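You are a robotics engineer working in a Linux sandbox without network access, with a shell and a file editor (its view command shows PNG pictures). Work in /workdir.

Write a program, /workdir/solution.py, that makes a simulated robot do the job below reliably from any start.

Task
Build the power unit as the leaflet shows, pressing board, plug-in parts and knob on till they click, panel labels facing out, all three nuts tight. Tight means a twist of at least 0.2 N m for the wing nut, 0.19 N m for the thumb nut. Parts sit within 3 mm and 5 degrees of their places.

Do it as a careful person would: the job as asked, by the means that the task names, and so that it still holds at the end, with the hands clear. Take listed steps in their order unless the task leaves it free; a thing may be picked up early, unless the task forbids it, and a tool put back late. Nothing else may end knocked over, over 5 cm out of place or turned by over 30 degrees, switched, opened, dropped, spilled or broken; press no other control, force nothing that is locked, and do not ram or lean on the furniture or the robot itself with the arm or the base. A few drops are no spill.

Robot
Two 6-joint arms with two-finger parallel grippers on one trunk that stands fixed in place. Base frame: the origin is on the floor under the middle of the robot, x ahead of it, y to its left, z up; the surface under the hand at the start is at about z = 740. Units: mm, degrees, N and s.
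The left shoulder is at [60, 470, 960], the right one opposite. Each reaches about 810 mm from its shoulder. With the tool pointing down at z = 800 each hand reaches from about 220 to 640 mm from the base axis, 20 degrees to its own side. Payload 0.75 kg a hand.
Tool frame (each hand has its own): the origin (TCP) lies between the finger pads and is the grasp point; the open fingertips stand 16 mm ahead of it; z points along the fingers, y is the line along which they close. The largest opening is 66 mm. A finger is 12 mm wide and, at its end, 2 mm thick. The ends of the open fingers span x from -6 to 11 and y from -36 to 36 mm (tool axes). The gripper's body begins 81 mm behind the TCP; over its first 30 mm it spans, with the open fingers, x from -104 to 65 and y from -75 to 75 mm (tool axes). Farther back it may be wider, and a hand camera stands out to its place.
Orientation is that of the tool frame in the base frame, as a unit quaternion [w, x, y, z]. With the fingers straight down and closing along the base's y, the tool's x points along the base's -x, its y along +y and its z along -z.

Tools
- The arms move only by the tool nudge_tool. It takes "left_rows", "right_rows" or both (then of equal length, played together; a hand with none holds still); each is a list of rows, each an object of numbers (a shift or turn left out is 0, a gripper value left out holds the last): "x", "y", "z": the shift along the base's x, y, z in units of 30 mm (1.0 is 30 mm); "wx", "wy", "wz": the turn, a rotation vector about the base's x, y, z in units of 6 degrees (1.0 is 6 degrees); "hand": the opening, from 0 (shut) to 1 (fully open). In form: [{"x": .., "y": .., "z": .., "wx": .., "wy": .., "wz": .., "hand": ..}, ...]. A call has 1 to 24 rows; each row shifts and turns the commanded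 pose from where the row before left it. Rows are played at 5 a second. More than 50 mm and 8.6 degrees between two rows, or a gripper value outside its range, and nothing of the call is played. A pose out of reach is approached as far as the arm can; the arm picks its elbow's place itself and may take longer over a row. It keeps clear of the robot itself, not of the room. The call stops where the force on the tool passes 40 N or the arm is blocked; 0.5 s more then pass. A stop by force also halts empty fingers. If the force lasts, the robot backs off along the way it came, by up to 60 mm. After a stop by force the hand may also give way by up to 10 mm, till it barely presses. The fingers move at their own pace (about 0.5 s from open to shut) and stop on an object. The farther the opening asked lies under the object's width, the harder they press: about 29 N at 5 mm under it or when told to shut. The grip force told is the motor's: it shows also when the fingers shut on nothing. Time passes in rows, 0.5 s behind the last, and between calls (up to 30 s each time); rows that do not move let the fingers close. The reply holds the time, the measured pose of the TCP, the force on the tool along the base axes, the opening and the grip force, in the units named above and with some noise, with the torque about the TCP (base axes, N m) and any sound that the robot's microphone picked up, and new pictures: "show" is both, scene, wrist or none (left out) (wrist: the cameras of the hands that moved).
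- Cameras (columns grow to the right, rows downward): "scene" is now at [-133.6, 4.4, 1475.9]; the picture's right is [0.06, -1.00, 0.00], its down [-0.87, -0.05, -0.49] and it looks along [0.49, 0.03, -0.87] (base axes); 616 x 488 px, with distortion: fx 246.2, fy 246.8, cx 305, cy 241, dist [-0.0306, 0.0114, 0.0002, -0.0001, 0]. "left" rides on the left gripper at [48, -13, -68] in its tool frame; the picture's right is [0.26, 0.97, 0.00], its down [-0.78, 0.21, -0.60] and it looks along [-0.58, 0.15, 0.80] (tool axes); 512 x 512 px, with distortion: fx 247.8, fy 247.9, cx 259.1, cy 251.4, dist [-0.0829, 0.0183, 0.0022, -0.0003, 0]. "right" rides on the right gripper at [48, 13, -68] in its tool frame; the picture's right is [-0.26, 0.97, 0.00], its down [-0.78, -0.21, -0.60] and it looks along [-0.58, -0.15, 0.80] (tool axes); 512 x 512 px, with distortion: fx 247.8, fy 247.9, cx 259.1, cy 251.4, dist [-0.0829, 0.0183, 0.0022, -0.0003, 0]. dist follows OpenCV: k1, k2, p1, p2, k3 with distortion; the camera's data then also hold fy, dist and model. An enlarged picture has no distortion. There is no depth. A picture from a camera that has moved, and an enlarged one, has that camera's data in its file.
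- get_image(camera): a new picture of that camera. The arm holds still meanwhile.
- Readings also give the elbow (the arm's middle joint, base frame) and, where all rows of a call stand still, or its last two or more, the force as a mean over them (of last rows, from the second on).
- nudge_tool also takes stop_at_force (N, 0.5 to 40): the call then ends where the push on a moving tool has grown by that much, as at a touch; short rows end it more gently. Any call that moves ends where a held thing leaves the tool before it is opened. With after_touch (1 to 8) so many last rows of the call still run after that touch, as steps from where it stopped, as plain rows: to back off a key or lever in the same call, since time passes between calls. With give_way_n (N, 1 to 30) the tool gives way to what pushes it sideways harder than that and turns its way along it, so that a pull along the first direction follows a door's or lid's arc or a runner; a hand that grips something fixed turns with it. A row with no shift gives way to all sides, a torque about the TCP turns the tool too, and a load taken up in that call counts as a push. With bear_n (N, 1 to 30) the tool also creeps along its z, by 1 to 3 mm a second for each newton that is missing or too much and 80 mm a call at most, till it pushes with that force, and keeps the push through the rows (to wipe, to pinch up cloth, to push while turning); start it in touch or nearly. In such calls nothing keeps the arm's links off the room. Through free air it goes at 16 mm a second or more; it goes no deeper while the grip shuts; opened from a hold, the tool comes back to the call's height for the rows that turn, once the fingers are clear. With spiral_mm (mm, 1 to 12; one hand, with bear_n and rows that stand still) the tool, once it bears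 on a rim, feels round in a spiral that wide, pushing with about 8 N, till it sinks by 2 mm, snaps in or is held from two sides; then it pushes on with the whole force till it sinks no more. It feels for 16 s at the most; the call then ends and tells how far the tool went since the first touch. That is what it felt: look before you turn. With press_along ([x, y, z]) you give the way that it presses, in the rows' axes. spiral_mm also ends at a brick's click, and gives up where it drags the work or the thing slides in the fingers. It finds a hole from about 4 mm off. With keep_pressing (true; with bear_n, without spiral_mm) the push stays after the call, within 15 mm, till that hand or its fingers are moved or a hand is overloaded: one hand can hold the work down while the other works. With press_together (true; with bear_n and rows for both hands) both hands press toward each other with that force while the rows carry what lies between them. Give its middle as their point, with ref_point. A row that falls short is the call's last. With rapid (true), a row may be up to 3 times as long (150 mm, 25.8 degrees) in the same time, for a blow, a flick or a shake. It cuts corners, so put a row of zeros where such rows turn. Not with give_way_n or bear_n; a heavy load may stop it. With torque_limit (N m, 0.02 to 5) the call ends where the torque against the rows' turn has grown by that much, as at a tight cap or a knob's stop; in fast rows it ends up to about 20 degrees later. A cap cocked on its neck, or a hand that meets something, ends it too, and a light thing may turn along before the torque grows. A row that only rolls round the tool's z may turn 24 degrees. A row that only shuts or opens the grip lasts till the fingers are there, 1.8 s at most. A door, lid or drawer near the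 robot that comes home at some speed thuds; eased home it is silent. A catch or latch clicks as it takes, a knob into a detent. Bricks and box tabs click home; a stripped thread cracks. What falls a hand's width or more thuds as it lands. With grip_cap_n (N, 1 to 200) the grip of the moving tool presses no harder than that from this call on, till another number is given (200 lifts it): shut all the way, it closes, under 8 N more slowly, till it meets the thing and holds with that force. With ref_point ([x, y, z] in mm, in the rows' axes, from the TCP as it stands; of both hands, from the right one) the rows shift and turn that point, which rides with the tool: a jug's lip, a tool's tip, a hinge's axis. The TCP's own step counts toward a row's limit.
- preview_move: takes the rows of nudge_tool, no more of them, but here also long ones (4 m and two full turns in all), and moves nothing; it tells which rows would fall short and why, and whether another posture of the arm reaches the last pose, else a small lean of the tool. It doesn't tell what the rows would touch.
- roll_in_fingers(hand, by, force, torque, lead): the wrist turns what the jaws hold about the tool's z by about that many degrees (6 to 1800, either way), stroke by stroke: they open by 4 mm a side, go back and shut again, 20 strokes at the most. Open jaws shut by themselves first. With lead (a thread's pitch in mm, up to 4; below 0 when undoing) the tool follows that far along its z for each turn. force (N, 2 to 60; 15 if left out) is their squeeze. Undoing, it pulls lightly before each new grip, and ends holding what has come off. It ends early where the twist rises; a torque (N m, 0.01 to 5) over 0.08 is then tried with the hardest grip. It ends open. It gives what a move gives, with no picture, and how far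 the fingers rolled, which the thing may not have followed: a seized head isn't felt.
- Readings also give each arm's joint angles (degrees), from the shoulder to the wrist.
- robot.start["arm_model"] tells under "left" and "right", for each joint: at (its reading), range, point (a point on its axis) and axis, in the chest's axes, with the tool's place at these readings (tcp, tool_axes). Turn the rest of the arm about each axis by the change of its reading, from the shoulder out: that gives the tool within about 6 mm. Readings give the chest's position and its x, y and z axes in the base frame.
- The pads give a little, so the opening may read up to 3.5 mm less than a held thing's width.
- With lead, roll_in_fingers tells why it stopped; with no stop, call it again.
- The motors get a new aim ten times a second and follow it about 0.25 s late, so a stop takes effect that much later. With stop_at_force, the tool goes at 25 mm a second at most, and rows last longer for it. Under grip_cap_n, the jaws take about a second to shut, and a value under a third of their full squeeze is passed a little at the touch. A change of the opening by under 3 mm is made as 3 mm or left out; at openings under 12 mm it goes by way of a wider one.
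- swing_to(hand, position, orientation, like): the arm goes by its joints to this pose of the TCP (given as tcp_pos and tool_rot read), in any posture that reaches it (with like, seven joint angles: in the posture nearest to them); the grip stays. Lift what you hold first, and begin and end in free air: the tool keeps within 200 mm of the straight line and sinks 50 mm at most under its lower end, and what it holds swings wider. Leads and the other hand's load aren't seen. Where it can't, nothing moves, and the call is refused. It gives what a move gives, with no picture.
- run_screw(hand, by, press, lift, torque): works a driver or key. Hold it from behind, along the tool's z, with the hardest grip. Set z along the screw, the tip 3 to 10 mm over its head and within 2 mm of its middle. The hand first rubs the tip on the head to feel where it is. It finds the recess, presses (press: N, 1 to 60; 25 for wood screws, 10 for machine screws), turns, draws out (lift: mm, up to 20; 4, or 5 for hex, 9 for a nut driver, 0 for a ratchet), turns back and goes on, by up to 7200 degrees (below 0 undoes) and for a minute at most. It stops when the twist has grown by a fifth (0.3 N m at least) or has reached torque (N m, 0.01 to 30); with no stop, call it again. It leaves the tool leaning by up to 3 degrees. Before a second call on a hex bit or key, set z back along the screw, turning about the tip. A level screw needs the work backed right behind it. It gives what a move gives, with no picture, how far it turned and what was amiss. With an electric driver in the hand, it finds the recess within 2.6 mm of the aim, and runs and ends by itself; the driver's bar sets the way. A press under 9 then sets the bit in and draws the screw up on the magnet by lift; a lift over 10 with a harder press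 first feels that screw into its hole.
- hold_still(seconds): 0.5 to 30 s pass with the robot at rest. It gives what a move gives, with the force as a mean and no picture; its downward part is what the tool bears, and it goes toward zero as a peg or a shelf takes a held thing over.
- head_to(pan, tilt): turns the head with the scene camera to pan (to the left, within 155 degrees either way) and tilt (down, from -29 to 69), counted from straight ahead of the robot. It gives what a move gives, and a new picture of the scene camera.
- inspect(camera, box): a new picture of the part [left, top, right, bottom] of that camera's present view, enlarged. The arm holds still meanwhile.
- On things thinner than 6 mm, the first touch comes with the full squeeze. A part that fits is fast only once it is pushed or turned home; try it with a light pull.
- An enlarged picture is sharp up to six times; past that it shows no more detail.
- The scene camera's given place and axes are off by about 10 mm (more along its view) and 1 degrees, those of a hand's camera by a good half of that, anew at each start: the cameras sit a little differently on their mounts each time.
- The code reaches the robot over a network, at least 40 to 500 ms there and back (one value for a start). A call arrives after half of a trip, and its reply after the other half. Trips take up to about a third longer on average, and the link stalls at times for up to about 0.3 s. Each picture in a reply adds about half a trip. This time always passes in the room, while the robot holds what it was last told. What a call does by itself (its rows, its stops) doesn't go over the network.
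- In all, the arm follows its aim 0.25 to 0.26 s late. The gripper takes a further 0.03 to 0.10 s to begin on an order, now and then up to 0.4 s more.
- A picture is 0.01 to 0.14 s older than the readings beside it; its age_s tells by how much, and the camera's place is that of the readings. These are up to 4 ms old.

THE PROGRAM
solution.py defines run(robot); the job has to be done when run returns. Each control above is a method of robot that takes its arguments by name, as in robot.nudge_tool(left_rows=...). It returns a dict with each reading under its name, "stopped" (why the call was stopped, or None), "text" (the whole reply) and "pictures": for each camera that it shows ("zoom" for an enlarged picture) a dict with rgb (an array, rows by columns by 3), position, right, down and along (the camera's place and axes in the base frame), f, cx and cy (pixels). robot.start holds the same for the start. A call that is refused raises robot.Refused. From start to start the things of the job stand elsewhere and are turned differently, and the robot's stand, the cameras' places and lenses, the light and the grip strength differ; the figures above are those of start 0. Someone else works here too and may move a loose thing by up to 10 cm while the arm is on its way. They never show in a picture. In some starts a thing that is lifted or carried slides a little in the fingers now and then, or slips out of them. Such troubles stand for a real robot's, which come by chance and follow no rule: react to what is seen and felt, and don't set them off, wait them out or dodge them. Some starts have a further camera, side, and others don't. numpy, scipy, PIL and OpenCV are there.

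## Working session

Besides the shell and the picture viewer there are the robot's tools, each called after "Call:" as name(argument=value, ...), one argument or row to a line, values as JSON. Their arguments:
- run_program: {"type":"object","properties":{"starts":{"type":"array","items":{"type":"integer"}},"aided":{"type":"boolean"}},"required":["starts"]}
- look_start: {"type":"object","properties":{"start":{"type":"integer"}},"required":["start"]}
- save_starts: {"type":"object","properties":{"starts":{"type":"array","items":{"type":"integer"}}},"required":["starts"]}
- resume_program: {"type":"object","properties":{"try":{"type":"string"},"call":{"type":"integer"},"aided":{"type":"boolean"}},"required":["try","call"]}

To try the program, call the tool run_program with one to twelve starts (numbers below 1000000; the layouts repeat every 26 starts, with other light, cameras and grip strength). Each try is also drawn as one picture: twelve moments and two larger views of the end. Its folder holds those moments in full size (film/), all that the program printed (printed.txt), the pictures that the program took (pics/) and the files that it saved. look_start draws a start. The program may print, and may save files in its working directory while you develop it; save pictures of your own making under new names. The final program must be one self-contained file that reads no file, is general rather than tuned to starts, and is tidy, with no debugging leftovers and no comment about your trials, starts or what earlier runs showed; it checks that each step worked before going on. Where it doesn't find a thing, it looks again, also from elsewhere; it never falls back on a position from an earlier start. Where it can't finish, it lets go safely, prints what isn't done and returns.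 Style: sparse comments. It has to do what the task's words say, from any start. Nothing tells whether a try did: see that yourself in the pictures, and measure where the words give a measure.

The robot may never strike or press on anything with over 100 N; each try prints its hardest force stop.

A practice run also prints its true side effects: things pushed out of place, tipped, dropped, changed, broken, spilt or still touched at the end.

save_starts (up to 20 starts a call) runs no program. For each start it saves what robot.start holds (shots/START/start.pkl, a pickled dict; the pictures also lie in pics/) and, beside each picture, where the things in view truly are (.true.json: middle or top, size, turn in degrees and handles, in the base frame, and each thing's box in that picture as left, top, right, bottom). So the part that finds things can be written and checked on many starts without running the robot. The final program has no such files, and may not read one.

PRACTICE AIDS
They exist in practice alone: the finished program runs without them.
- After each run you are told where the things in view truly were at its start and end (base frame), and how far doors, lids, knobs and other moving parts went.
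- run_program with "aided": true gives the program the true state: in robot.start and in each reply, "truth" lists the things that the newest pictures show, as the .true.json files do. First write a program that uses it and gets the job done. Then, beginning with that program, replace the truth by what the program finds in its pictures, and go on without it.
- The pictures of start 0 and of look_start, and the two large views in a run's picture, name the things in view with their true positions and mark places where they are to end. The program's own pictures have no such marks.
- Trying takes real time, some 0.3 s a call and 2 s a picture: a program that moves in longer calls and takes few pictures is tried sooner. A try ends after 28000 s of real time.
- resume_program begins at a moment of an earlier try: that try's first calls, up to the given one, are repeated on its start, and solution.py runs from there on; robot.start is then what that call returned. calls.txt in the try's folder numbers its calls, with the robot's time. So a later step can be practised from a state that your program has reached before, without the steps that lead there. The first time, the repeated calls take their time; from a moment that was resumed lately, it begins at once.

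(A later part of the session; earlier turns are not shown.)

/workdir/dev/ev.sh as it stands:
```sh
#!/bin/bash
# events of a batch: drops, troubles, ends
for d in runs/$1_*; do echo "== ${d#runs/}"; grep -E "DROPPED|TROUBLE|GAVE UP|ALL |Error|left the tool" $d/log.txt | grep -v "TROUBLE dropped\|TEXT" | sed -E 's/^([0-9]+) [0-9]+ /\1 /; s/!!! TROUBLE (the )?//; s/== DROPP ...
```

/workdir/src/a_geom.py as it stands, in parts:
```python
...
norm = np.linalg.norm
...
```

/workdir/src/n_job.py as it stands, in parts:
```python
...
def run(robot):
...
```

View /workdir/pics/inside.png

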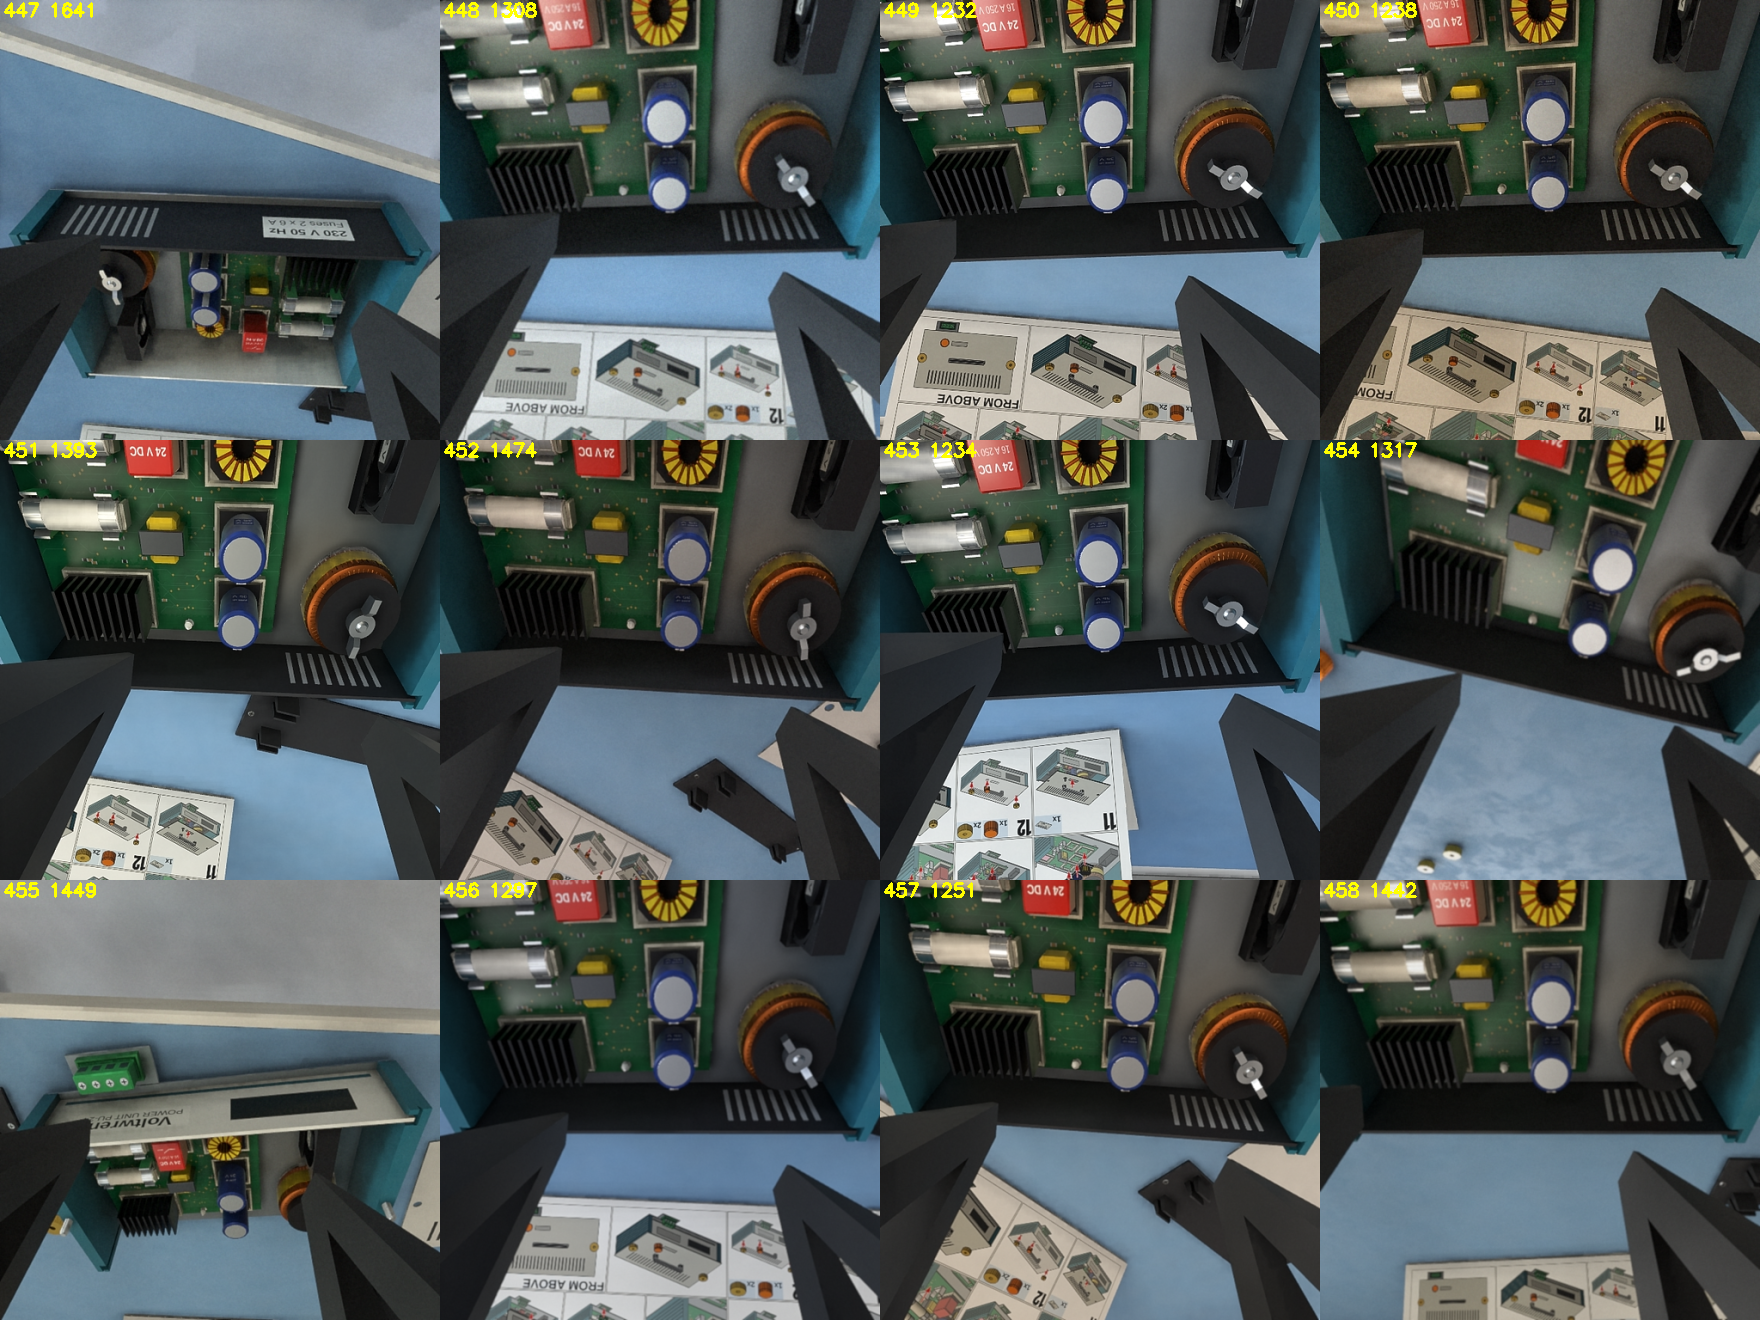

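```bash
cd /workdir && cat > /tmp/pick.py <<'E'
import sys,glob,cv2,numpy as np,os
S=300;rows=[]
def zs(s): return sorted(glob.glob(f'/workdir/runs/064_start{s}/pics/*_zoom.png'),key=lambda f:int(os.path.basename(f).split('_')[0]))
num=lambda f:int(os.path.basename(f).split('_')[0])
def add(s,f):
    im=cv2.imread(f);k=S/max(im.shape[:2]);im=cv2.resize(im,None,fx=k,fy=k,interpolation=cv2.INTER_AREA)
    c=np.zeros((S,S,3),np.uint8);c[:im.shape[0],:im.shape[1]]=im[:S,:S]
    cv2.putText(c,f'{s} {num(f)}',(3,16),0,.6,(0,255,255),2);rows.append(c)
for f in [f for f in zs(455) if num(f)>1449][8:14]: add(455,f)
for s,n in ((451,1393),(454,1317),(456,1297)):
    for f in [f for f in zs(s) if num(f)<n][-14:-8]: add(s,f)
cv2.imwrite('/workdir/pics/c2.png',np.vstack([np.hstack(rows[i:i+6]) for i in range(0,len(rows),6)]))
E
python3 /tmp/pick.py
```

```text
(no output)
```

View /workdir/pics/c2.png

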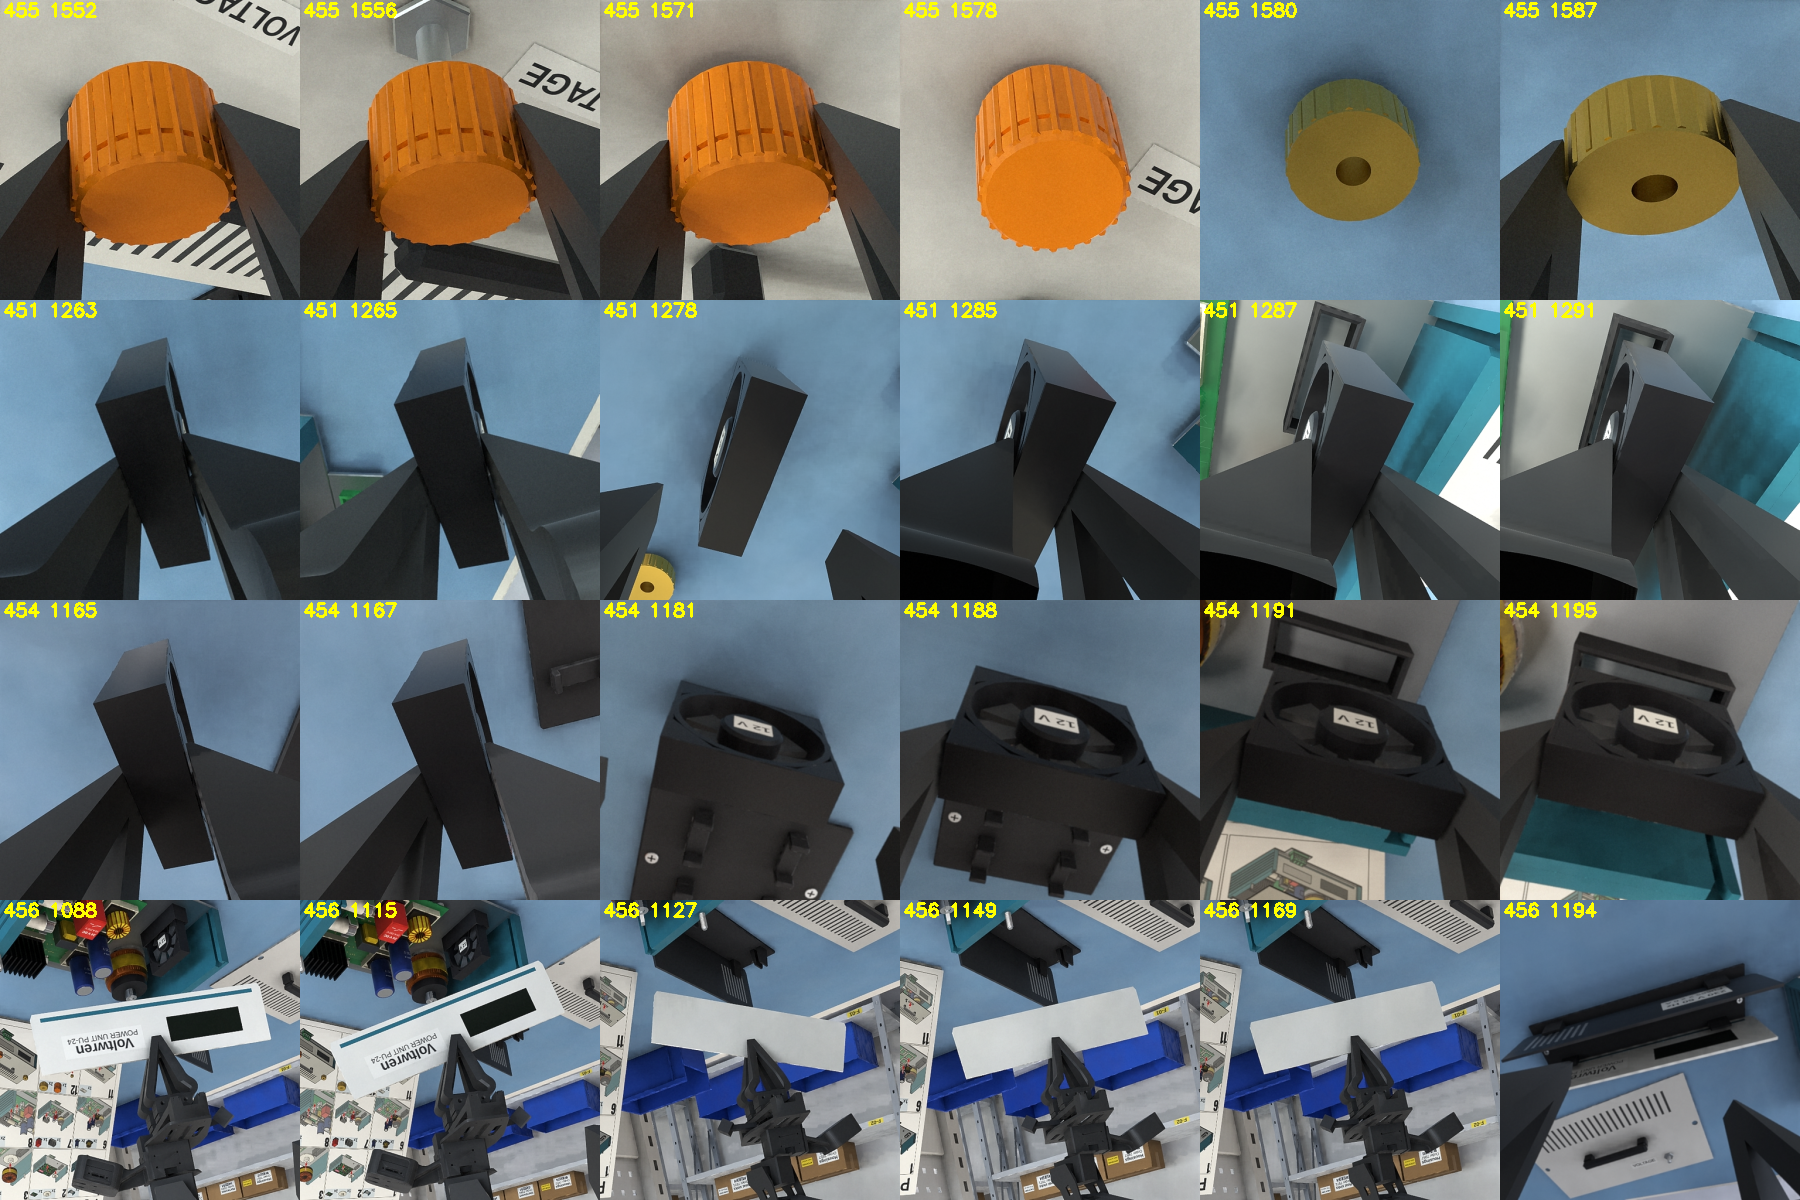

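```bash
cd /workdir && cat > dev/zs.py <<'E'
"""zs.py SIZE COLS RUN:a-b ... -> pics/c2.png (zooms only, or all with RUN:a-b:all)"""
import sys,glob,cv2,numpy as np,os
S,n=int(sys.argv[1]),int(sys.argv[2]);rows=[]
num=lambda f:int(os.path.basename(f).split('_')[0])
for spec in sys.argv[3:]:
    run,span,*al=spec.split(':');a,b=map(int,span.split('-'))
    for f in sorted(glob.glob(f'/workdir/runs/{run}/pics/*{"" if al else "_zoom"}.png'),key=num):
        if a<=num(f)<=b:
            im=cv2.imread(f);k=S/max(im.shape[:2]);im=cv2.resize(im,None,fx=k,fy=k,interpolation=cv2.INTER_AREA)
            c=np.zeros((S,S,3),np.uint8);c[:im.shape[0],:im.shape[1]]=im[:S,:S]
            cv2.putText(c,f'{run[-3:]} {num(f)}',(3,16),0,.55,(0,255,255),2);rows.append(c)
print(len(rows))
while len(rows)%n: rows.append(np.zeros_like(rows[0]))
cv2.imwrite('/workdir/pics/c2.png',np.vstack([np.hstack(rows[i:i+n]) for i in range(0,len(rows),n)]))
E
python3 dev/zs.py 270 7 064_start455:1450-1530 064_start451:1335-1392 064_start454:1240-1316 064_start456:1194-1296
```

```text
22
```

View /workdir/pics/c2.png

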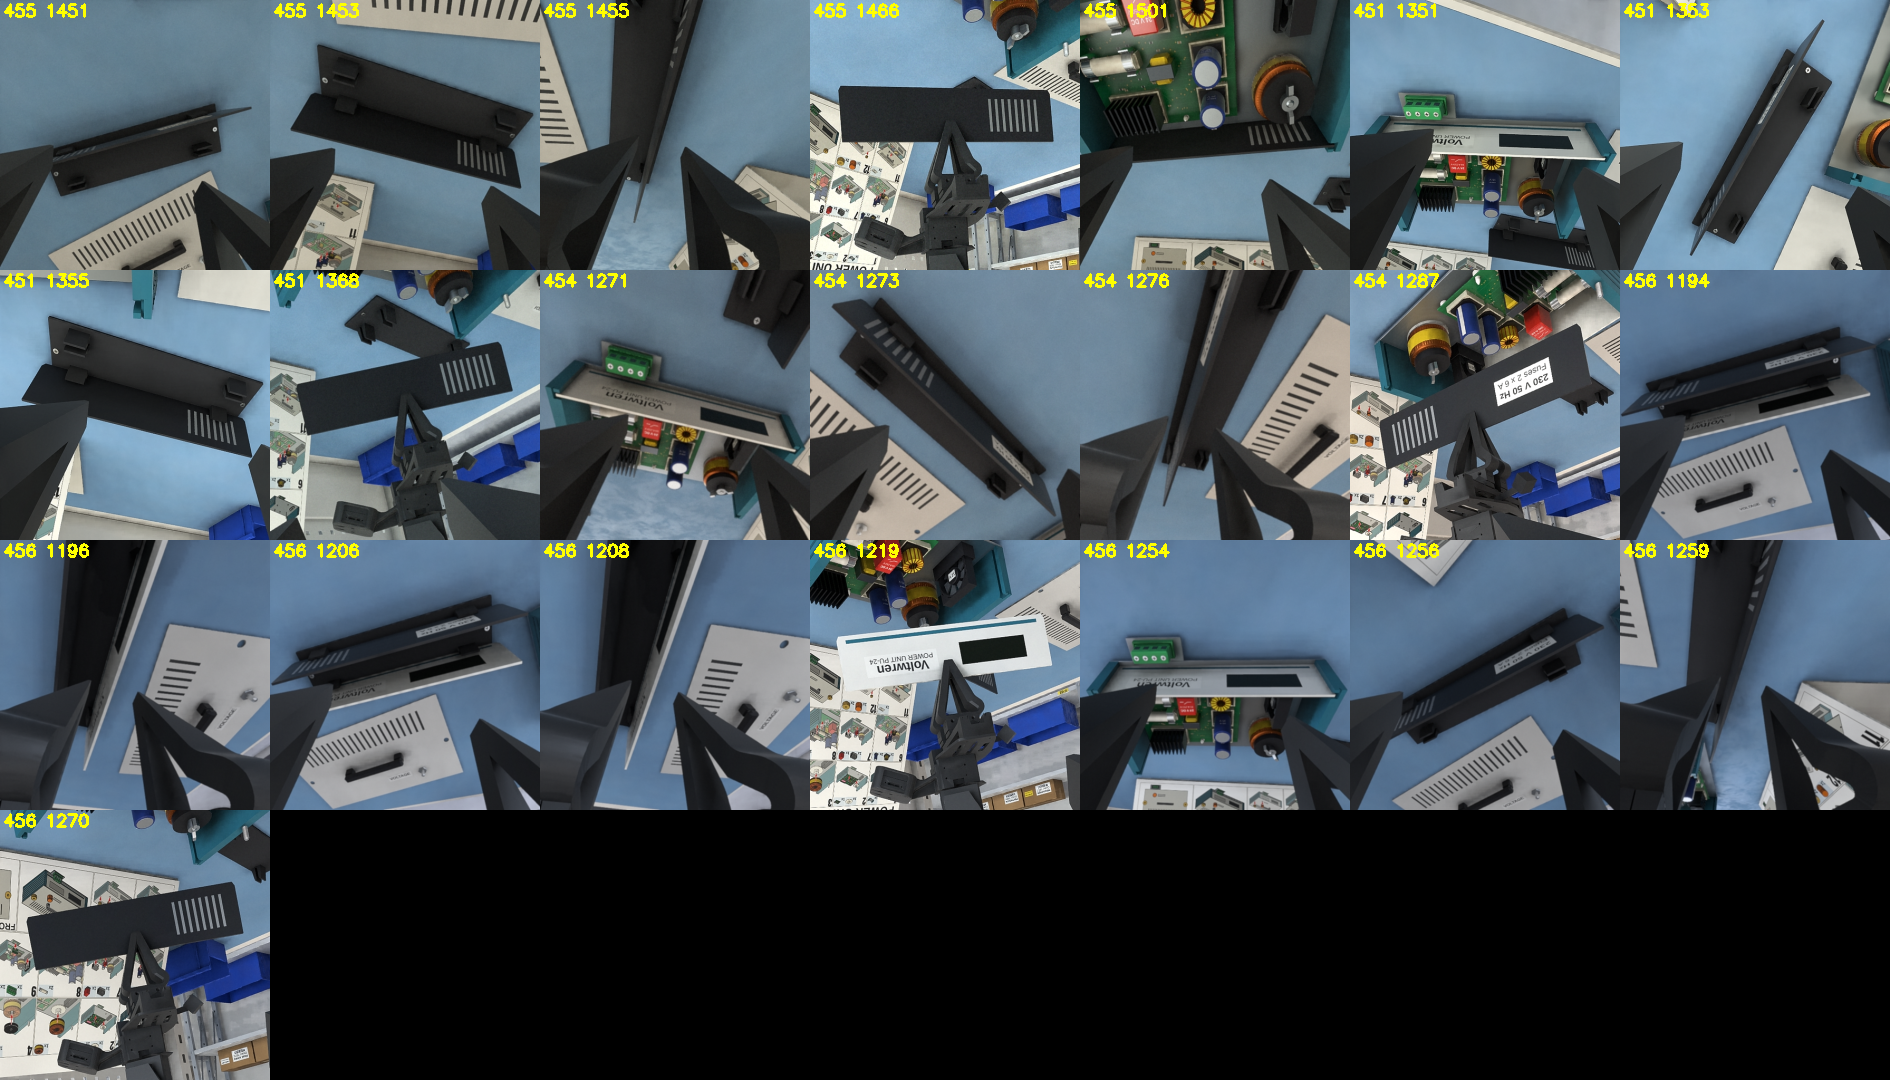

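```bash
cd /workdir && cat runs/064_start*/calls.txt | awk '{$1="";$2="";$3="";print}' | sort | uniq -c | sort -rn | head; cat > dev/hunt.py <<'E'
"""hunt.py BATCH: stretches of plain pictures without zooms after the survey (searches for a lost part)"""
import sys,glob,os
for d in sorted(glob.glob(f'/workdir/runs/{sys.argv[1]}_*')):
    fs=sorted((int(os.path.basename(f).split('_')[0]),os.path.basename(f).split('_')[1][:-4]) for f in glob.glob(d+'/pics/*.png'))
    out,run=[],[]
    for n,k in fs:
        if k=='zoom':
            if len(run)>3 and run[0]>20: out.append(f'{run[0]}-{run[-1]}({len(run)})')
            run=[]
        else: run.append(n)
    print(d[-3:],sum(k=='zoom' for _,k in fs),' '.join(out))
E
python3 dev/hunt.py 064; sed -n '/def search/,/def route(/p' src/k_world.py | head -70
```

```text
  19526    nudge_tool
   2284    inspect
   1360    get_image
447 224 196-240(11) 1529-1543(4) 1560-1587(4) 1608-1640(4) 1643-1674(9)
448 186 121-185(13) 1230-1257(4) 1277-1307(4) 1310-1368(12)
449 183 151-183(7) 1148-1179(4) 1200-1231(4) 1234-1272(8)
450 177 130-163(8) 1166-1195(4) 1214-1237(4) 1240-1278(8)
451 187 154-189(8) 1323-1350(4) 1370-1392(4) 1404-1435(6)
452 201 191-222(7) 1351-1383(4) 1442-1473(4) 1485-1512(6) 1828-1869(6)
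453 170 154-192(10) 1137-1163(4) 1206-1233(4) 1245-1274(6)
454 185 178-205(5) 1240-1270(4) 1289-1316(4) 1319-1348(8) 1389-1411(4)
455 213 200-211(4) 1417-1448(4) 1468-1500(4) 1503-1539(8) 1856-1924(10)
456 182 1221-1253(4) 1272-1296(4) 1299-1336(8)
457 177 126-181(11) 1140-1166(4) 1223-1250(4) 1253-1275(7) 1284-1312(6)
458 199 248-278(6) 1326-1356(4) 1410-1441(4) 1444-1481(8)
    def search(self, thing):
        """Finds a thing again that is not where it was: nearby first, then anywhere."""
        last, views, radius = np.r_[thing.middle[:2], BENCH + 10], [], thing.shape.radius
        directions, best = self.directions(last, 6), Fit(thing.pose)
        thing.fallen |= not thing.on_bench
        if not thing.kind.lying:
            directions[:2] = self.sides(thing)
        for looks, reach, least in ((directions[:3], 150, 0.55), (directions[3:], 250, 0.52), ([], 2000, 0.42)):
            views += [self.face(last, 270 + radius, direction, self.arms).picture() for direction in looks]
            if not looks:
                self.make_way(None)
                views += self.look_around()
            near = (norm(Finder.CELLS - last[:2], axis=2) < reach) & within_reach(Finder.CELLS, 760)
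            for f in self.candidates(thing, views, near)[:3]:
                if radius < 50 and f.score > least - 0.2:
                    f = self.examine(thing, f.pose)
                best = best_of((best, f))
                if best.score > 0.55:
                    break
            if best.score > least:
                return thing.found(best.pose)
        thing.fallen = True
        raise Trouble(f"the {thing.name} is not to be found")

    def at_its_place(self, thing):
        return any(norm((self.named(site.host).pose @ site.pose - thing.pose)[:3, 3]) < 9
                   for site in STEPS if site.part == thing.name)

    def loose(self, *without):
        """The small parts that lie on the bench."""
        return [thing for thing in self.things
                if not thing.host and thing.shape.radius < 45 and thing.name != "fuse" and thing not in without]

    def route(self, thing, site, crowd=()):
```

```bash
cd /workdir && sed -n '/def stroke/,/def picture/p' src/f_motion.py | head -60; grep -n "torque" src/i_things.py; grep -n "NUT_GRIPS" -A2 src/i_things.py | head; cat /tmp/tw.py; python3 /tmp/tw.py 063
```

```text
    def stroke(self, T, axis, relief):
        """The joint path that turns the hand from T clockwise about the upright axis, as far as it goes."""
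        tools = np.array([about(axis, rz(-a * DEG)) @ T for a in range(0, 335, 5)])
        good = (slack(self.kin.rough_joints(tools)) > 0) & (relief.pinch(tools, 36, True) < 3)
        return np.array([self.kin.joints(T) for T in tools[:np.argmin(np.r_[good, False])]])

    def twist(self, path, before):
        """Turns on along the path, bearing down lightly. Returns the twist beyond that of free running, N m,
        as a mean of several readings if it is high or was so before."""
        self.play(path, push=[np.array([0, 0, -1.5, 0, 0, -1])] * len(path))
        self.twists.append(self.torque)
        readings, free = self.twists[-1:], np.median(self.twists)
        while len(readings) < 5 and max(np.mean(readings) - free, before) > 0.16:
            self.nudge(np.zeros((1, 6)))
            readings.append(self.torque)
            log("readings", np.array(readings) * 100, free)  #D
        return np.mean(readings) - free

    def take_up_play(self):
        """Brings the shoulder's aim to where that joint is about to sink."""
        before, play = self.aim, (self.q + self.lead(self.q, 0.8) - self.aim) * (0, 1, 0, 0, 0, 0)
        if play[1] > 0.25 * DEG:
            self.aim = before + play
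            log("play", play[1] / DEG)  #D
            self.nudge([offset(self.nominal(before), self.nominal(self.aim))])

    def creep(self, move, free=True):
        """Shifts the hand down without turning its aim, which it follows far more steadily."""
        before, frames = self.q, chain(self.shoulder, self.q)
        gain = self.leverage(self.q) @ np.linalg.inv(jacobian(frames, frames[-1, :3, 3]))
        step, rows = np.linalg.solve(gain[:3, :3], move), int(norm(move) / 4) + 1
        self.aim = joints_for(inv(self.shoulder) @ shift(step) @ self.nominal(self.aim))
        self.nudge([np.r_[step / rows, 0, 0, 0]] * rows)
        if free:
            way = np.sign(self.q - before) * (abs(self.q - before) > 0.15 * DEG)
            self.aim = self.q + np.clip(self.aim - self.q, *(self.lead(self.q, np.where(way, way, k)) for k in (-1, 1)))

    def paced(self, path, speed=40.0):
        """The dense joint path in rows of at most `speed` mm, easing in and out."""
        path = np.array(path)
        poses = [self.nominal(q) for q in path]
        steps = np.array([offset(a, b) for a, b in zip(poses, poses[1:])])
        length = np.r_[0, np.cumsum(np.maximum(norm(steps[:, :3], axis=1) / speed, norm(steps[:, 3:], axis=1) / (7.4 * DEG)))]
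        n = int(length[-1] + 1) + (length[-1] > 0.5)
        pace = np.minimum(np.minimum(np.arange(n), np.arange(n)[::-1]) + 0.5, 1)
        at = np.cumsum(pace) / pace.sum() * length[-1]
        return np.array([np.interp(at, length, joint) for joint in path.T]).T

    def follow(self, path, width=None, speed=40.0):
        self.play(self.paced(path, speed), width)

    def swing(self, q, width=None):
        self.follow(np.linspace(self.q, q, 20), width)

    def line(self, start, end, step):
        d = offset(start, end)
        n = int(max(norm(d[:3]) / step, norm(d[3:]) / (6 * DEG))) + 1
        return [self.kin.joints(moved(start, d * k / n)) for k in range(1, n + 1)]

    def slide(self, T, speed=12.0, width=None):
131:    def __init__(self, part, host, place, entry, snug=3.2, clicks=False, torque=0.0, shy=(0, 0, 0), reach=620):
133:        self.clicks, self.torque, self.shy, self.reach = clicks, torque, shy, reach
142:    Site("wing nut", "chassis", (-80, 34, 48), 11, 7.5, torque=0.2, reach=582),
156:    Site("thumb nut", "chassis", (-126, 0, 70), 13, 8.2, torque=0.19, reach=578),
157:    Site("thumb nut", "chassis", (126, 0, 70), 13, 8.2, torque=0.19, reach=578)]
136:NUT_GRIPS = {"wing nut": (14, shift(0, 0, 5) @ DOWN @ shift(-PAD)), "thumb nut": (25.5, shift(0, 0, 7.5) @ DOWN @ shift(-PAD))}
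137-STEPS = [
138-    Site("seat", "chassis", (-80, 34, 6), 53, reach=655),
import glob,sys
for d in sorted(glob.glob(f'runs/{sys.argv[1]}_*')):
    tw=[]
    for l in list(open(d+'/log.txt'))+['0 0 #### STATE 20 end']:
        w=l.split()
        if '#### STATE' in l:
            if tw: print(d[-3:],nm,' '.join(tw[-15:]))
            nm=w[5];tw=[]
        if len(w)>3 and w[2]=='twist': tw.append('%d'%round(100*float(w[3])))
        if len(w)>3 and w[2]=='nut': tw.append('|')
435 wing 9 6 1 | 3 0 -4 2 9 -7 6 16 23 26 38
435 thumb 1 3 3 7 6 1 -1 9 15 6 7 16 15 17 30
435 thumb -6 -1 7 4 2 0 2 2 2 -1 1 5 2 24 31
436 wing -4 -1 | 10 6 -2 12 18 20 16 16 22 19 25 29
436 thumb 3 -1 1 2 2 4 0 -5 2 13 7 20 14 20 30
436 thumb -3 -2 1 1 2 19 24 22 24 | 15 4 16 24 29
437 wing -1 -5 | -4 3 -3 -8 -3 7 15 20 25 28 22 35
437 thumb -7 -8 -3 -7 1 2 5 0 -12 -11 2 -8 -8 15 30
437 thumb 0 -2 -3 -4 0 2 1 2 4 6 1 2 20 27 27
438 wing | 0 -4 3 4 14 6 -2 -8 17 9 16 23 27 29
438 thumb 1 -8 9 -3 6 -1 5 1 -6 17 24 26 27 21 9
438 thumb -2 -3 0 2 1 -1 1 -3 0 3 16 16 24 26 19
439 wing | 1 -7 -2 3 13 11 -1 -5 11 14 16 20 24 28
439 thumb 3 3 -1 -1 0 0 -3 -5 3 4 11 16 15 24 27
439 thumb -4 1 -2 -9 -7 -8 -3 -8 3 5 16 23 25 26 14
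440 wing | -5 -6 0 -4 15 4 5 5 17 12 17 20 25 34
440 thumb -8 -2 -2 -7 -9 -11 2 4 -2 -3 15 12 19 26 28
440 thumb 6 3 2 3 0 -3 2 4 18 18 8 11 19 21 29
441 wing -1 3 2 | 6 3 2 0 2 0 0 8 13 22 30
441 thumb -6 -1 2 -3 -6 -5 -1 2 2 -1 -1 13 15 16 28
441 thumb -1 -4 -8 -2 6 -8 -5 9 -2 8 13 7 19 17 33
442 wing 6 -1 -4 4 8 -4 11 18 17 16 18 15 20 28 43
442 thumb 1 -12 -8 -10 -6 -6 6 14 | 15 18 26 21 22 1
442 thumb -2 -3 -3 2 -1 5 0 -5 -10 2 1 6 25 26 30
443 wing -3 -4 -3 -2 7 -1 15 23 16 | | 4 -8 -12 30
443 thumb 4 0 2 -5 0 -1 3 -4 -14 -8 -7 -8 19 18 31
443 thumb -6 -1 -1 -2 3 0 1 2 7 -2 11 16 19 23 27
444 wing | 1 -4 -1 0 12 6 9 16 17 16 18 23 26 35
444 thumb 2 4 8 0 -8 -5 -10 -8 -3 -5 -4 13 27 23 35
444 thumb -4 2 1 -3 3 2 -1 10 15 15 7 15 16 23 31
445 wing 2 3 2 | 2 2 4 5 10 -3 9 6 24 27 28
445 thumb -1 -6 -11 -9 -9 3 3 16 2 8 15 21 27 23 19
445 thumb 4 0 -3 -3 0 0 0 21 | 7 9 16 23 27 29
446 wing 4 -1 | -2 2 3 4 2 2 7 16 19 26 24 39
446 thumb -6 -2 2 -1 -1 -4 5 1 15 7 7 16 10 21 28
446 thumb 1 -2 1 -4 -2 -4 -3 10 15 18 22 21 22 20 12
```

```bash
cd /workdir && cat $(ls runs/064_start447/pics/*left.json | head -1) | head -c 400; echo; cat > dev/hunt.py <<'E'
"""hunt.py BATCH: three wide pictures in a row from places far apart = a search for a lost part"""
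import sys,glob,os,json,numpy as np
for d in sorted(glob.glob(f'/workdir/runs/{sys.argv[1]}_*')):
    fs=sorted((int(os.path.basename(f).split('_')[0]),os.path.basename(f).split('_')[1][:-5],f) for f in glob.glob(d+'/pics/*.json'))
    def pos(f):
        j=json.load(open(f));return np.array(next(v for k,v in j.items() if 'pos' in k))
    first=next(n for n,k,_ in fs if k=='zoom');out=[]
    for a,b,c in zip(fs,fs[1:],fs[2:]):
        if a[0]>first and 'zoom' not in (a[1],b[1],c[1]) and c[0]-a[0]<12:
            p=[pos(x[2]) for x in (a,b,c)]
            if max(np.linalg.norm(p[0]-p[1]),np.linalg.norm(p[1]-p[2]))>80 and (not out or a[0]>out[-1]+12): out.append(a[0])
    print(d[-3:],out)
E
python3 dev/hunt.py 064; echo; python3 dev/hunt.py 063; bash dev/ev.sh 063 | head -50
```

```text
{"position": [286.4, 102.9, 1091.8], "right": [-0.2511, 0.9679, 0.0155], "down": [0.7825, 0.1935, 0.5919], "along": [0.5698, 0.1608, -0.8059], "f": 247.8, "cx": 259.1, "cy": 251.4, "fy": 247.9, "dist": [-0.0829, 0.0183, 0.0022, -0.0003, 0], "model": "radial", "age_s": 0.033}
447 [196, 255, 274, 885, 1539, 1643]
448 [121, 146, 284, 1180, 1199, 1310]
449 [151, 222, 1234]
450 [130, 1240]
451 [154, 1404]
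452 [191, 279, 1485, 1846]
453 [113, 154, 1245]
454 [710, 1319, 1405]
455 [87, 200, 1503, 1872, 1899]
456 [1199, 1299]
457 [144, 187, 1253, 1267, 1284]
458 [248, 741, 793, 1444]

435 []
436 [136, 1275]
437 [83, 211, 234, 725, 746, 769, 787, 1487]
438 [132, 166, 1637]
439 [137, 169, 664, 712, 1275, 1382]
440 [126, 218, 1325, 1388, 1725]
441 [212, 1389]
442 [122, 165, 896, 1285]
443 [158, 1293]
444 [259, 1339]
445 [1282]
446 [78, 214, 1363]
== 063_start435
1786 ALL OVER;
== 063_start436
1821 ALL OVER;
== 063_start437
62 fingers do not get down round the seat;66 seat is not where it was;671 left the held thing left the tool;2009 ALL OVER;
== 063_start438
1195 front panel has turned in the fingers;1267 front panel has turned in the fingers;1286 front panel does not go into the rack;1358 front panel has turned in the fingers;1430 front panel has turned in the fingers;2210 ALL OVER;
== 063_start439
607 choke is not where it was;643 unit is not where it was;1205 left the held thing left the tool;1216 front panel is not where it was;1954 ALL OVER;
== 063_start440
100 transformer is not where it was;699 left arm fell short (out of reach);1299 lid does not go in;1651 right the held thing left the tool;1940 ALL OVER;
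== 063_start441
1255 rear panel has turned in the fingers;1941 ALL OVER;
== 063_start442
134 transformer is not where it was;811 right the force on the tool passed its limit at 40 N (the readings;1825 ALL OVER;
== 063_start443
1699 thumb nut does not go in;1984 ALL OVER;
== 063_start444
226 wing nut is not where it was;1874 ALL OVER;
== 063_start445
1882 ALL OVER;
== 063_start446
58 seat is not where it was;1895 ALL OVER;
```

```bash
cd /workdir && cat > /tmp/ev.py <<'E'
import sys,glob,cv2,numpy as np,os
S=150;rows=[]
num=lambda f:int(os.path.basename(f).split('_')[0])
def add(s,f):
    im=cv2.imread(f);k=S/max(im.shape[:2]);im=cv2.resize(im,None,fx=k,fy=k,interpolation=cv2.INTER_AREA)
    c=np.zeros((S,S,3),np.uint8);c[:im.shape[0],:im.shape[1]]=im[:S,:S]
    cv2.putText(c,f'{s} {num(f)}',(3,13),0,.45,(0,255,255),1);rows.append(c)
ev={447:[255,885,1539],448:[121,284,1180],449:[222],452:[279,1846],453:[113],454:[710,1405],455:[87,1872],456:[1199],457:[187,1267],458:[741,793]}
for s,ns in ev.items():
    z=sorted(glob.glob(f'/workdir/runs/064_start{s}/pics/*_zoom.png'),key=num)
    for n in ns:
        for f in [f for f in z if num(f)<n][-3:]+[f for f in z if num(f)>n][:2]: add(s,f)
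        rows.append(np.full((S,14,3),255,np.uint8))
cv2.imwrite('/workdir/pics/c2.png',np.vstack([np.hstack(rows[i:i+12]) for i in range(0,len(rows),12)]))
E
python3 /tmp/ev.py
```

```text
Traceback (most recent call last):
  File "/tmp/ev.py", line 14, in <module>
    cv2.imwrite('/workdir/pics/c2.png',np.vstack([np.hstack(rows[i:i+12]) for i in range(0,len(rows),12)]))
                                       ~~~~~~~~~^^^^^^^^^^^^^^^^^^^^^^^^^^^^^^^^^^^^^^^^^^^^^^^^^^^^^^^^^^
ValueError: all the input array dimensions except for the concatenation axis must match exactly, but along dimension 1, the array at index 0 has size 1528 and the array at index 9 has size 614
```

View /workdir/pics/c2.png

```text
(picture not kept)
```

```bash
cd /workdir && cat > /tmp/ev.py <<'E'
import sys,glob,cv2,numpy as np,os
S=170;rows=[]
num=lambda f:int(os.path.basename(f).split('_')[0])
def tile(s,f):
    c=np.zeros((S,S,3),np.uint8)
    if f:
        im=cv2.imread(f);k=S/max(im.shape[:2]);im=cv2.resize(im,None,fx=k,fy=k,interpolation=cv2.INTER_AREA)
        c[:im.shape[0],:im.shape[1]]=im[:S,:S]
        cv2.putText(c,f'{s} {num(f)}',(3,13),0,.45,(0,255,255),1)
    return c
ev={447:[255,885,1539],448:[121,284,1180],449:[222],452:[279,1846],453:[113],454:[710,1405],455:[87,1872],456:[1199],457:[187,1267,1284],458:[741,793]}
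for s,ns in ev.items():
    z=sorted(glob.glob(f'/workdir/runs/064_start{s}/pics/*_zoom.png'),key=num)
    for n in ns:
        fs=([None]*3+[f for f in z if num(f)<n])[-3:]+[f for f in z if num(f)>n][:2]
        rows.append(np.hstack([tile(s,f) for f in fs]+[np.full((S,20,3),255,np.uint8)]))
cv2.imwrite('/workdir/pics/c3.png',np.vstack([np.hstack(rows[i:i+2]) for i in range(0,10,2)]))
cv2.imwrite('/workdir/pics/c4.png',np.vstack([np.hstack(rows[i:i+2]) for i in range(10,20,2)]))
E
python3 /tmp/ev.py && echo ok
```

```text
ok
```

View /workdir/pics/c3.png

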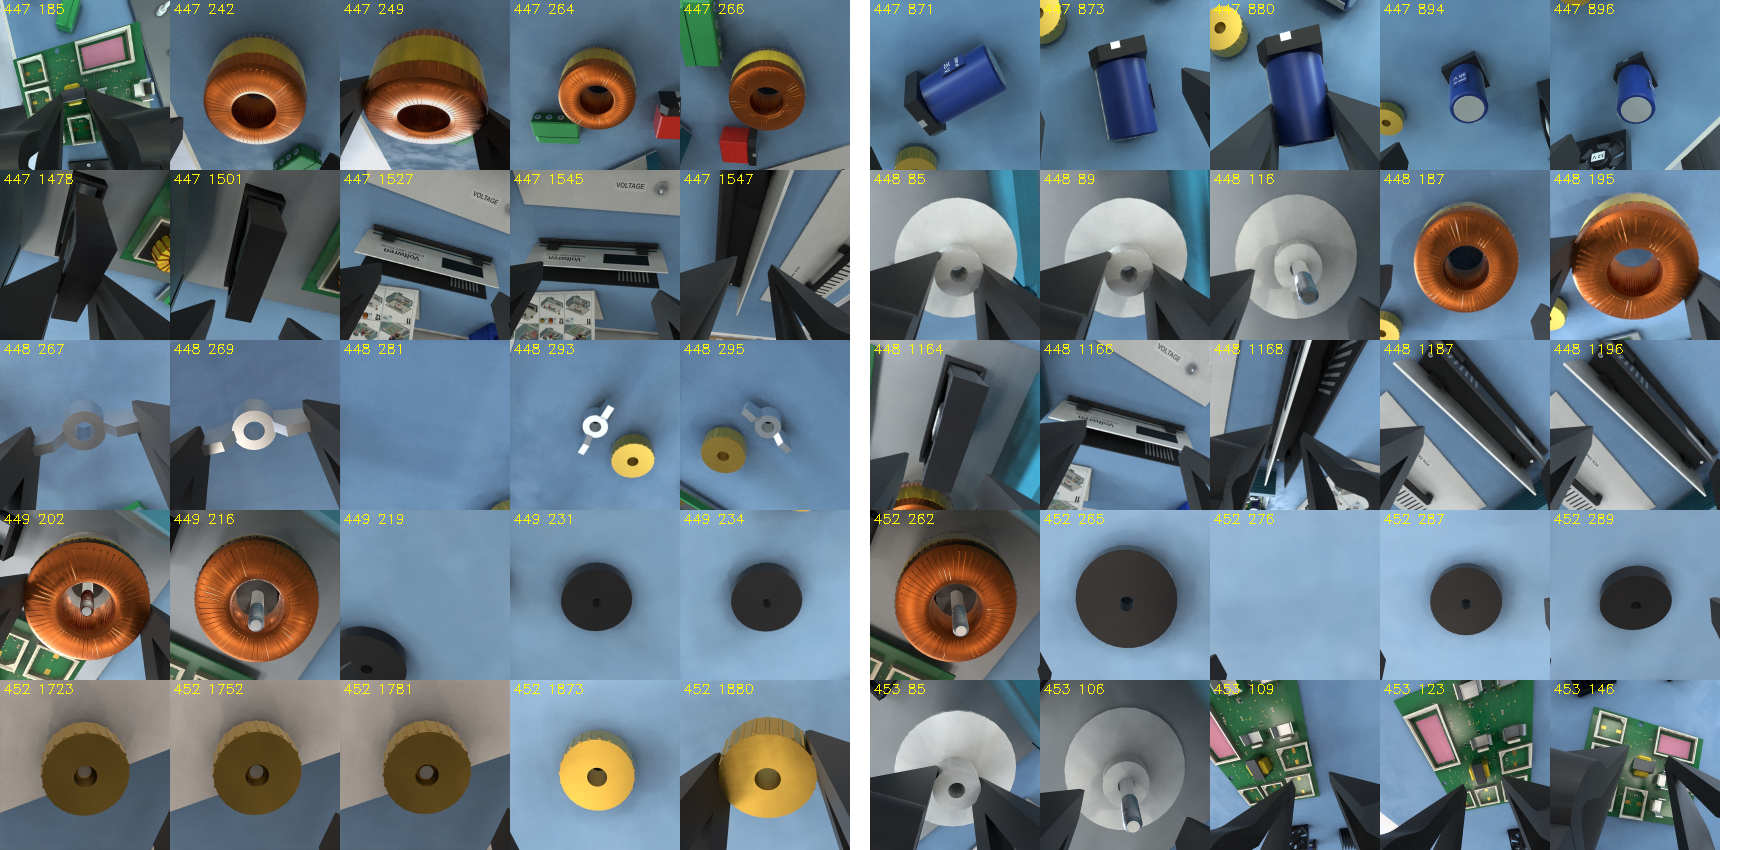

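View /workdir/pics/c4.png

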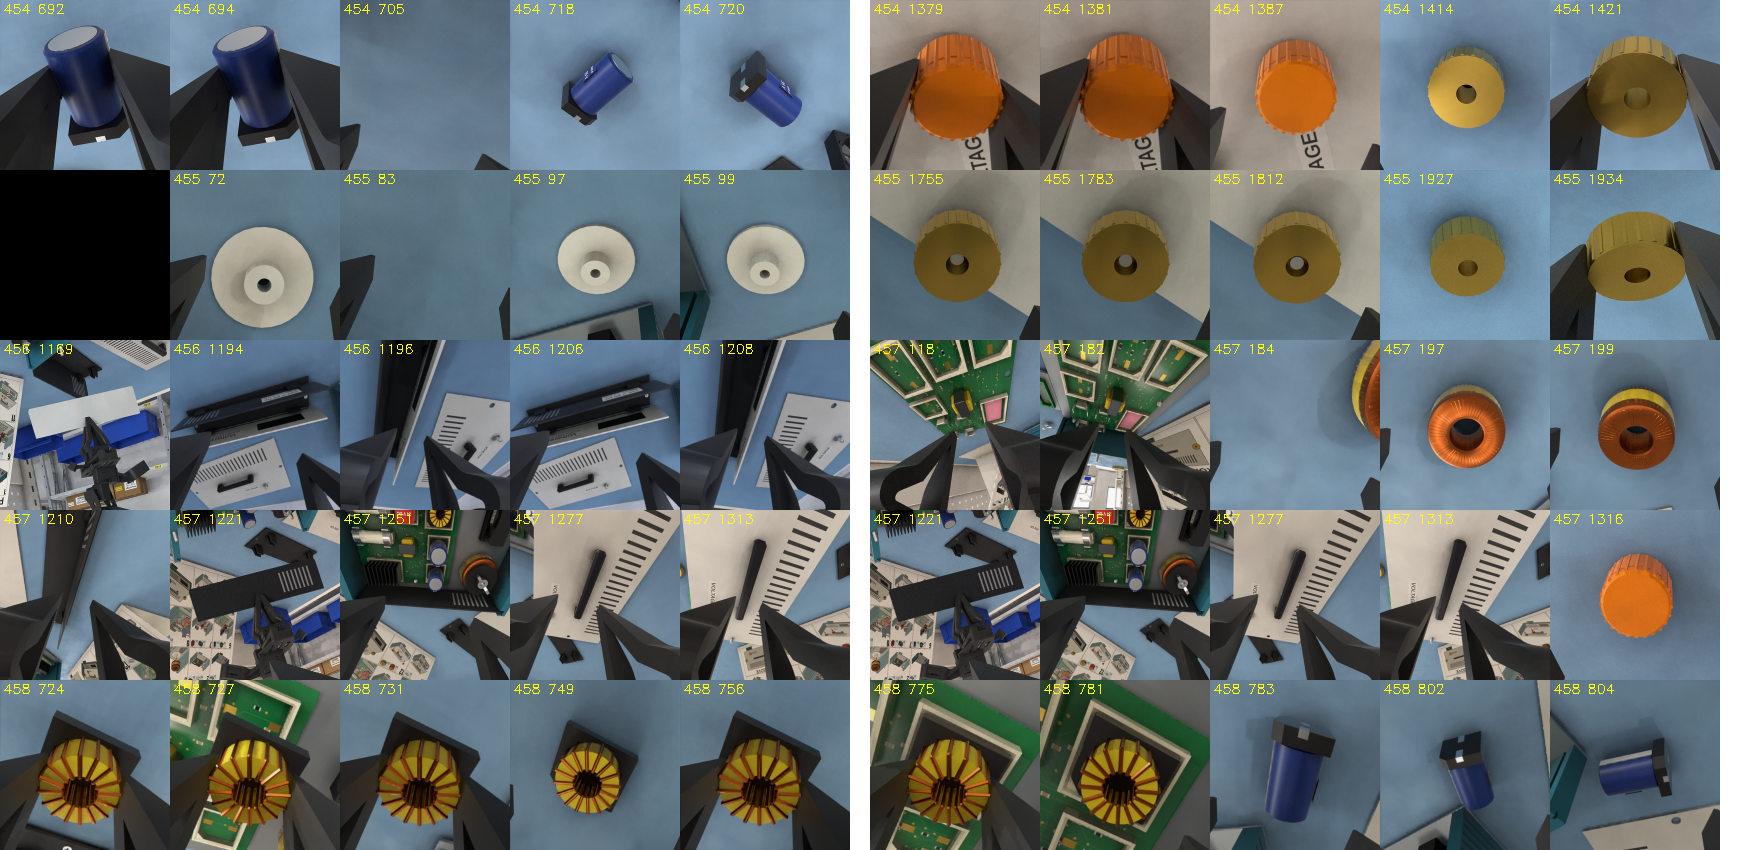

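```bash
cd /workdir && cat > /tmp/kn.py <<'E'
import glob,cv2,numpy as np,os
S=150;out=[]
num=lambda f:int(os.path.basename(f).split('_')[0])
for s,a in ((447,1674),(451,1435)):
    z=[f for f in sorted(glob.glob(f'/workdir/runs/064_start{s}/pics/*_zoom.png'),key=num) if num(f)>a]
    t=[]
    for f in z:
        c=cv2.resize(cv2.imread(f),(S,S),interpolation=cv2.INTER_AREA);cv2.putText(c,f'{s} {num(f)}',(3,13),0,.45,(0,0,255),1);t.append(c)
    while len(t)%12: t.append(np.zeros_like(t[0]))
    out+=[np.hstack(t[i:i+12]) for i in range(0,len(t),12)]
cv2.imwrite('/workdir/pics/c3.png',np.vstack(out))
E
python3 /tmp/kn.py; sed -n 1,16p solution.py; grep -n "#" solution.py; grep -n -i "truth\|/workdir\|print(\|sleep\|np.load\|imread\|imwrite" solution.py; cmp solution.py runs/064_start447/solution.py && echo "solution.py is the tested file"
```

```text
"""Builds the power unit of the leaflet, guided by the hand cameras. Units: mm, N, radians."""
import copy
import os
from collections import namedtuple
from contextlib import suppress
from itertools import combinations, compress, cycle, islice, product

os.environ.setdefault("OPENBLAS_NUM_THREADS", "1")

import cv2
import numpy as np
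from scipy.spatial import ConvexHull, KDTree
from scipy.spatial.transform import Rotation

cv2.setNumThreads(1)

23:# ---------------------------------------------------------------- poses (4 x 4 matrices)
104:# ---------------------------------------------------------------- shapes made of convex solids
236:# ---------------------------------------------------------------- the parts
237:# Each stands on z = 0 as it sits in the unit: x along the unit, -y its front, keyed corner at +x +y.
402:# ---------------------------------------------------------------- fitting shapes to pictures
633:# ---------------------------------------------------------------- the arms' geometry
743:# ---------------------------------------------------------------- moving an arm with soft, sticky joints
1032:# ---------------------------------------------------------------- learning the arms' errors from pictures
1132:# ---------------------------------------------------------------- finding things by their colours
1420:# ---------------------------------------------------------------- how parts are gripped, and where they go
1659:# ---------------------------------------------------------------- planning
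1825:# ---------------------------------------------------------------- what is where
2341:# ---------------------------------------------------------------- handling parts
2668:# ---------------------------------------------------------------- the job
2882:        print(f"Stopped, because {trouble}. Not done:", ", ".join(site.part for site in job.sites))
2886:        print(f"The hands are not parked, because {trouble}.")
solution.py is the tested file
```

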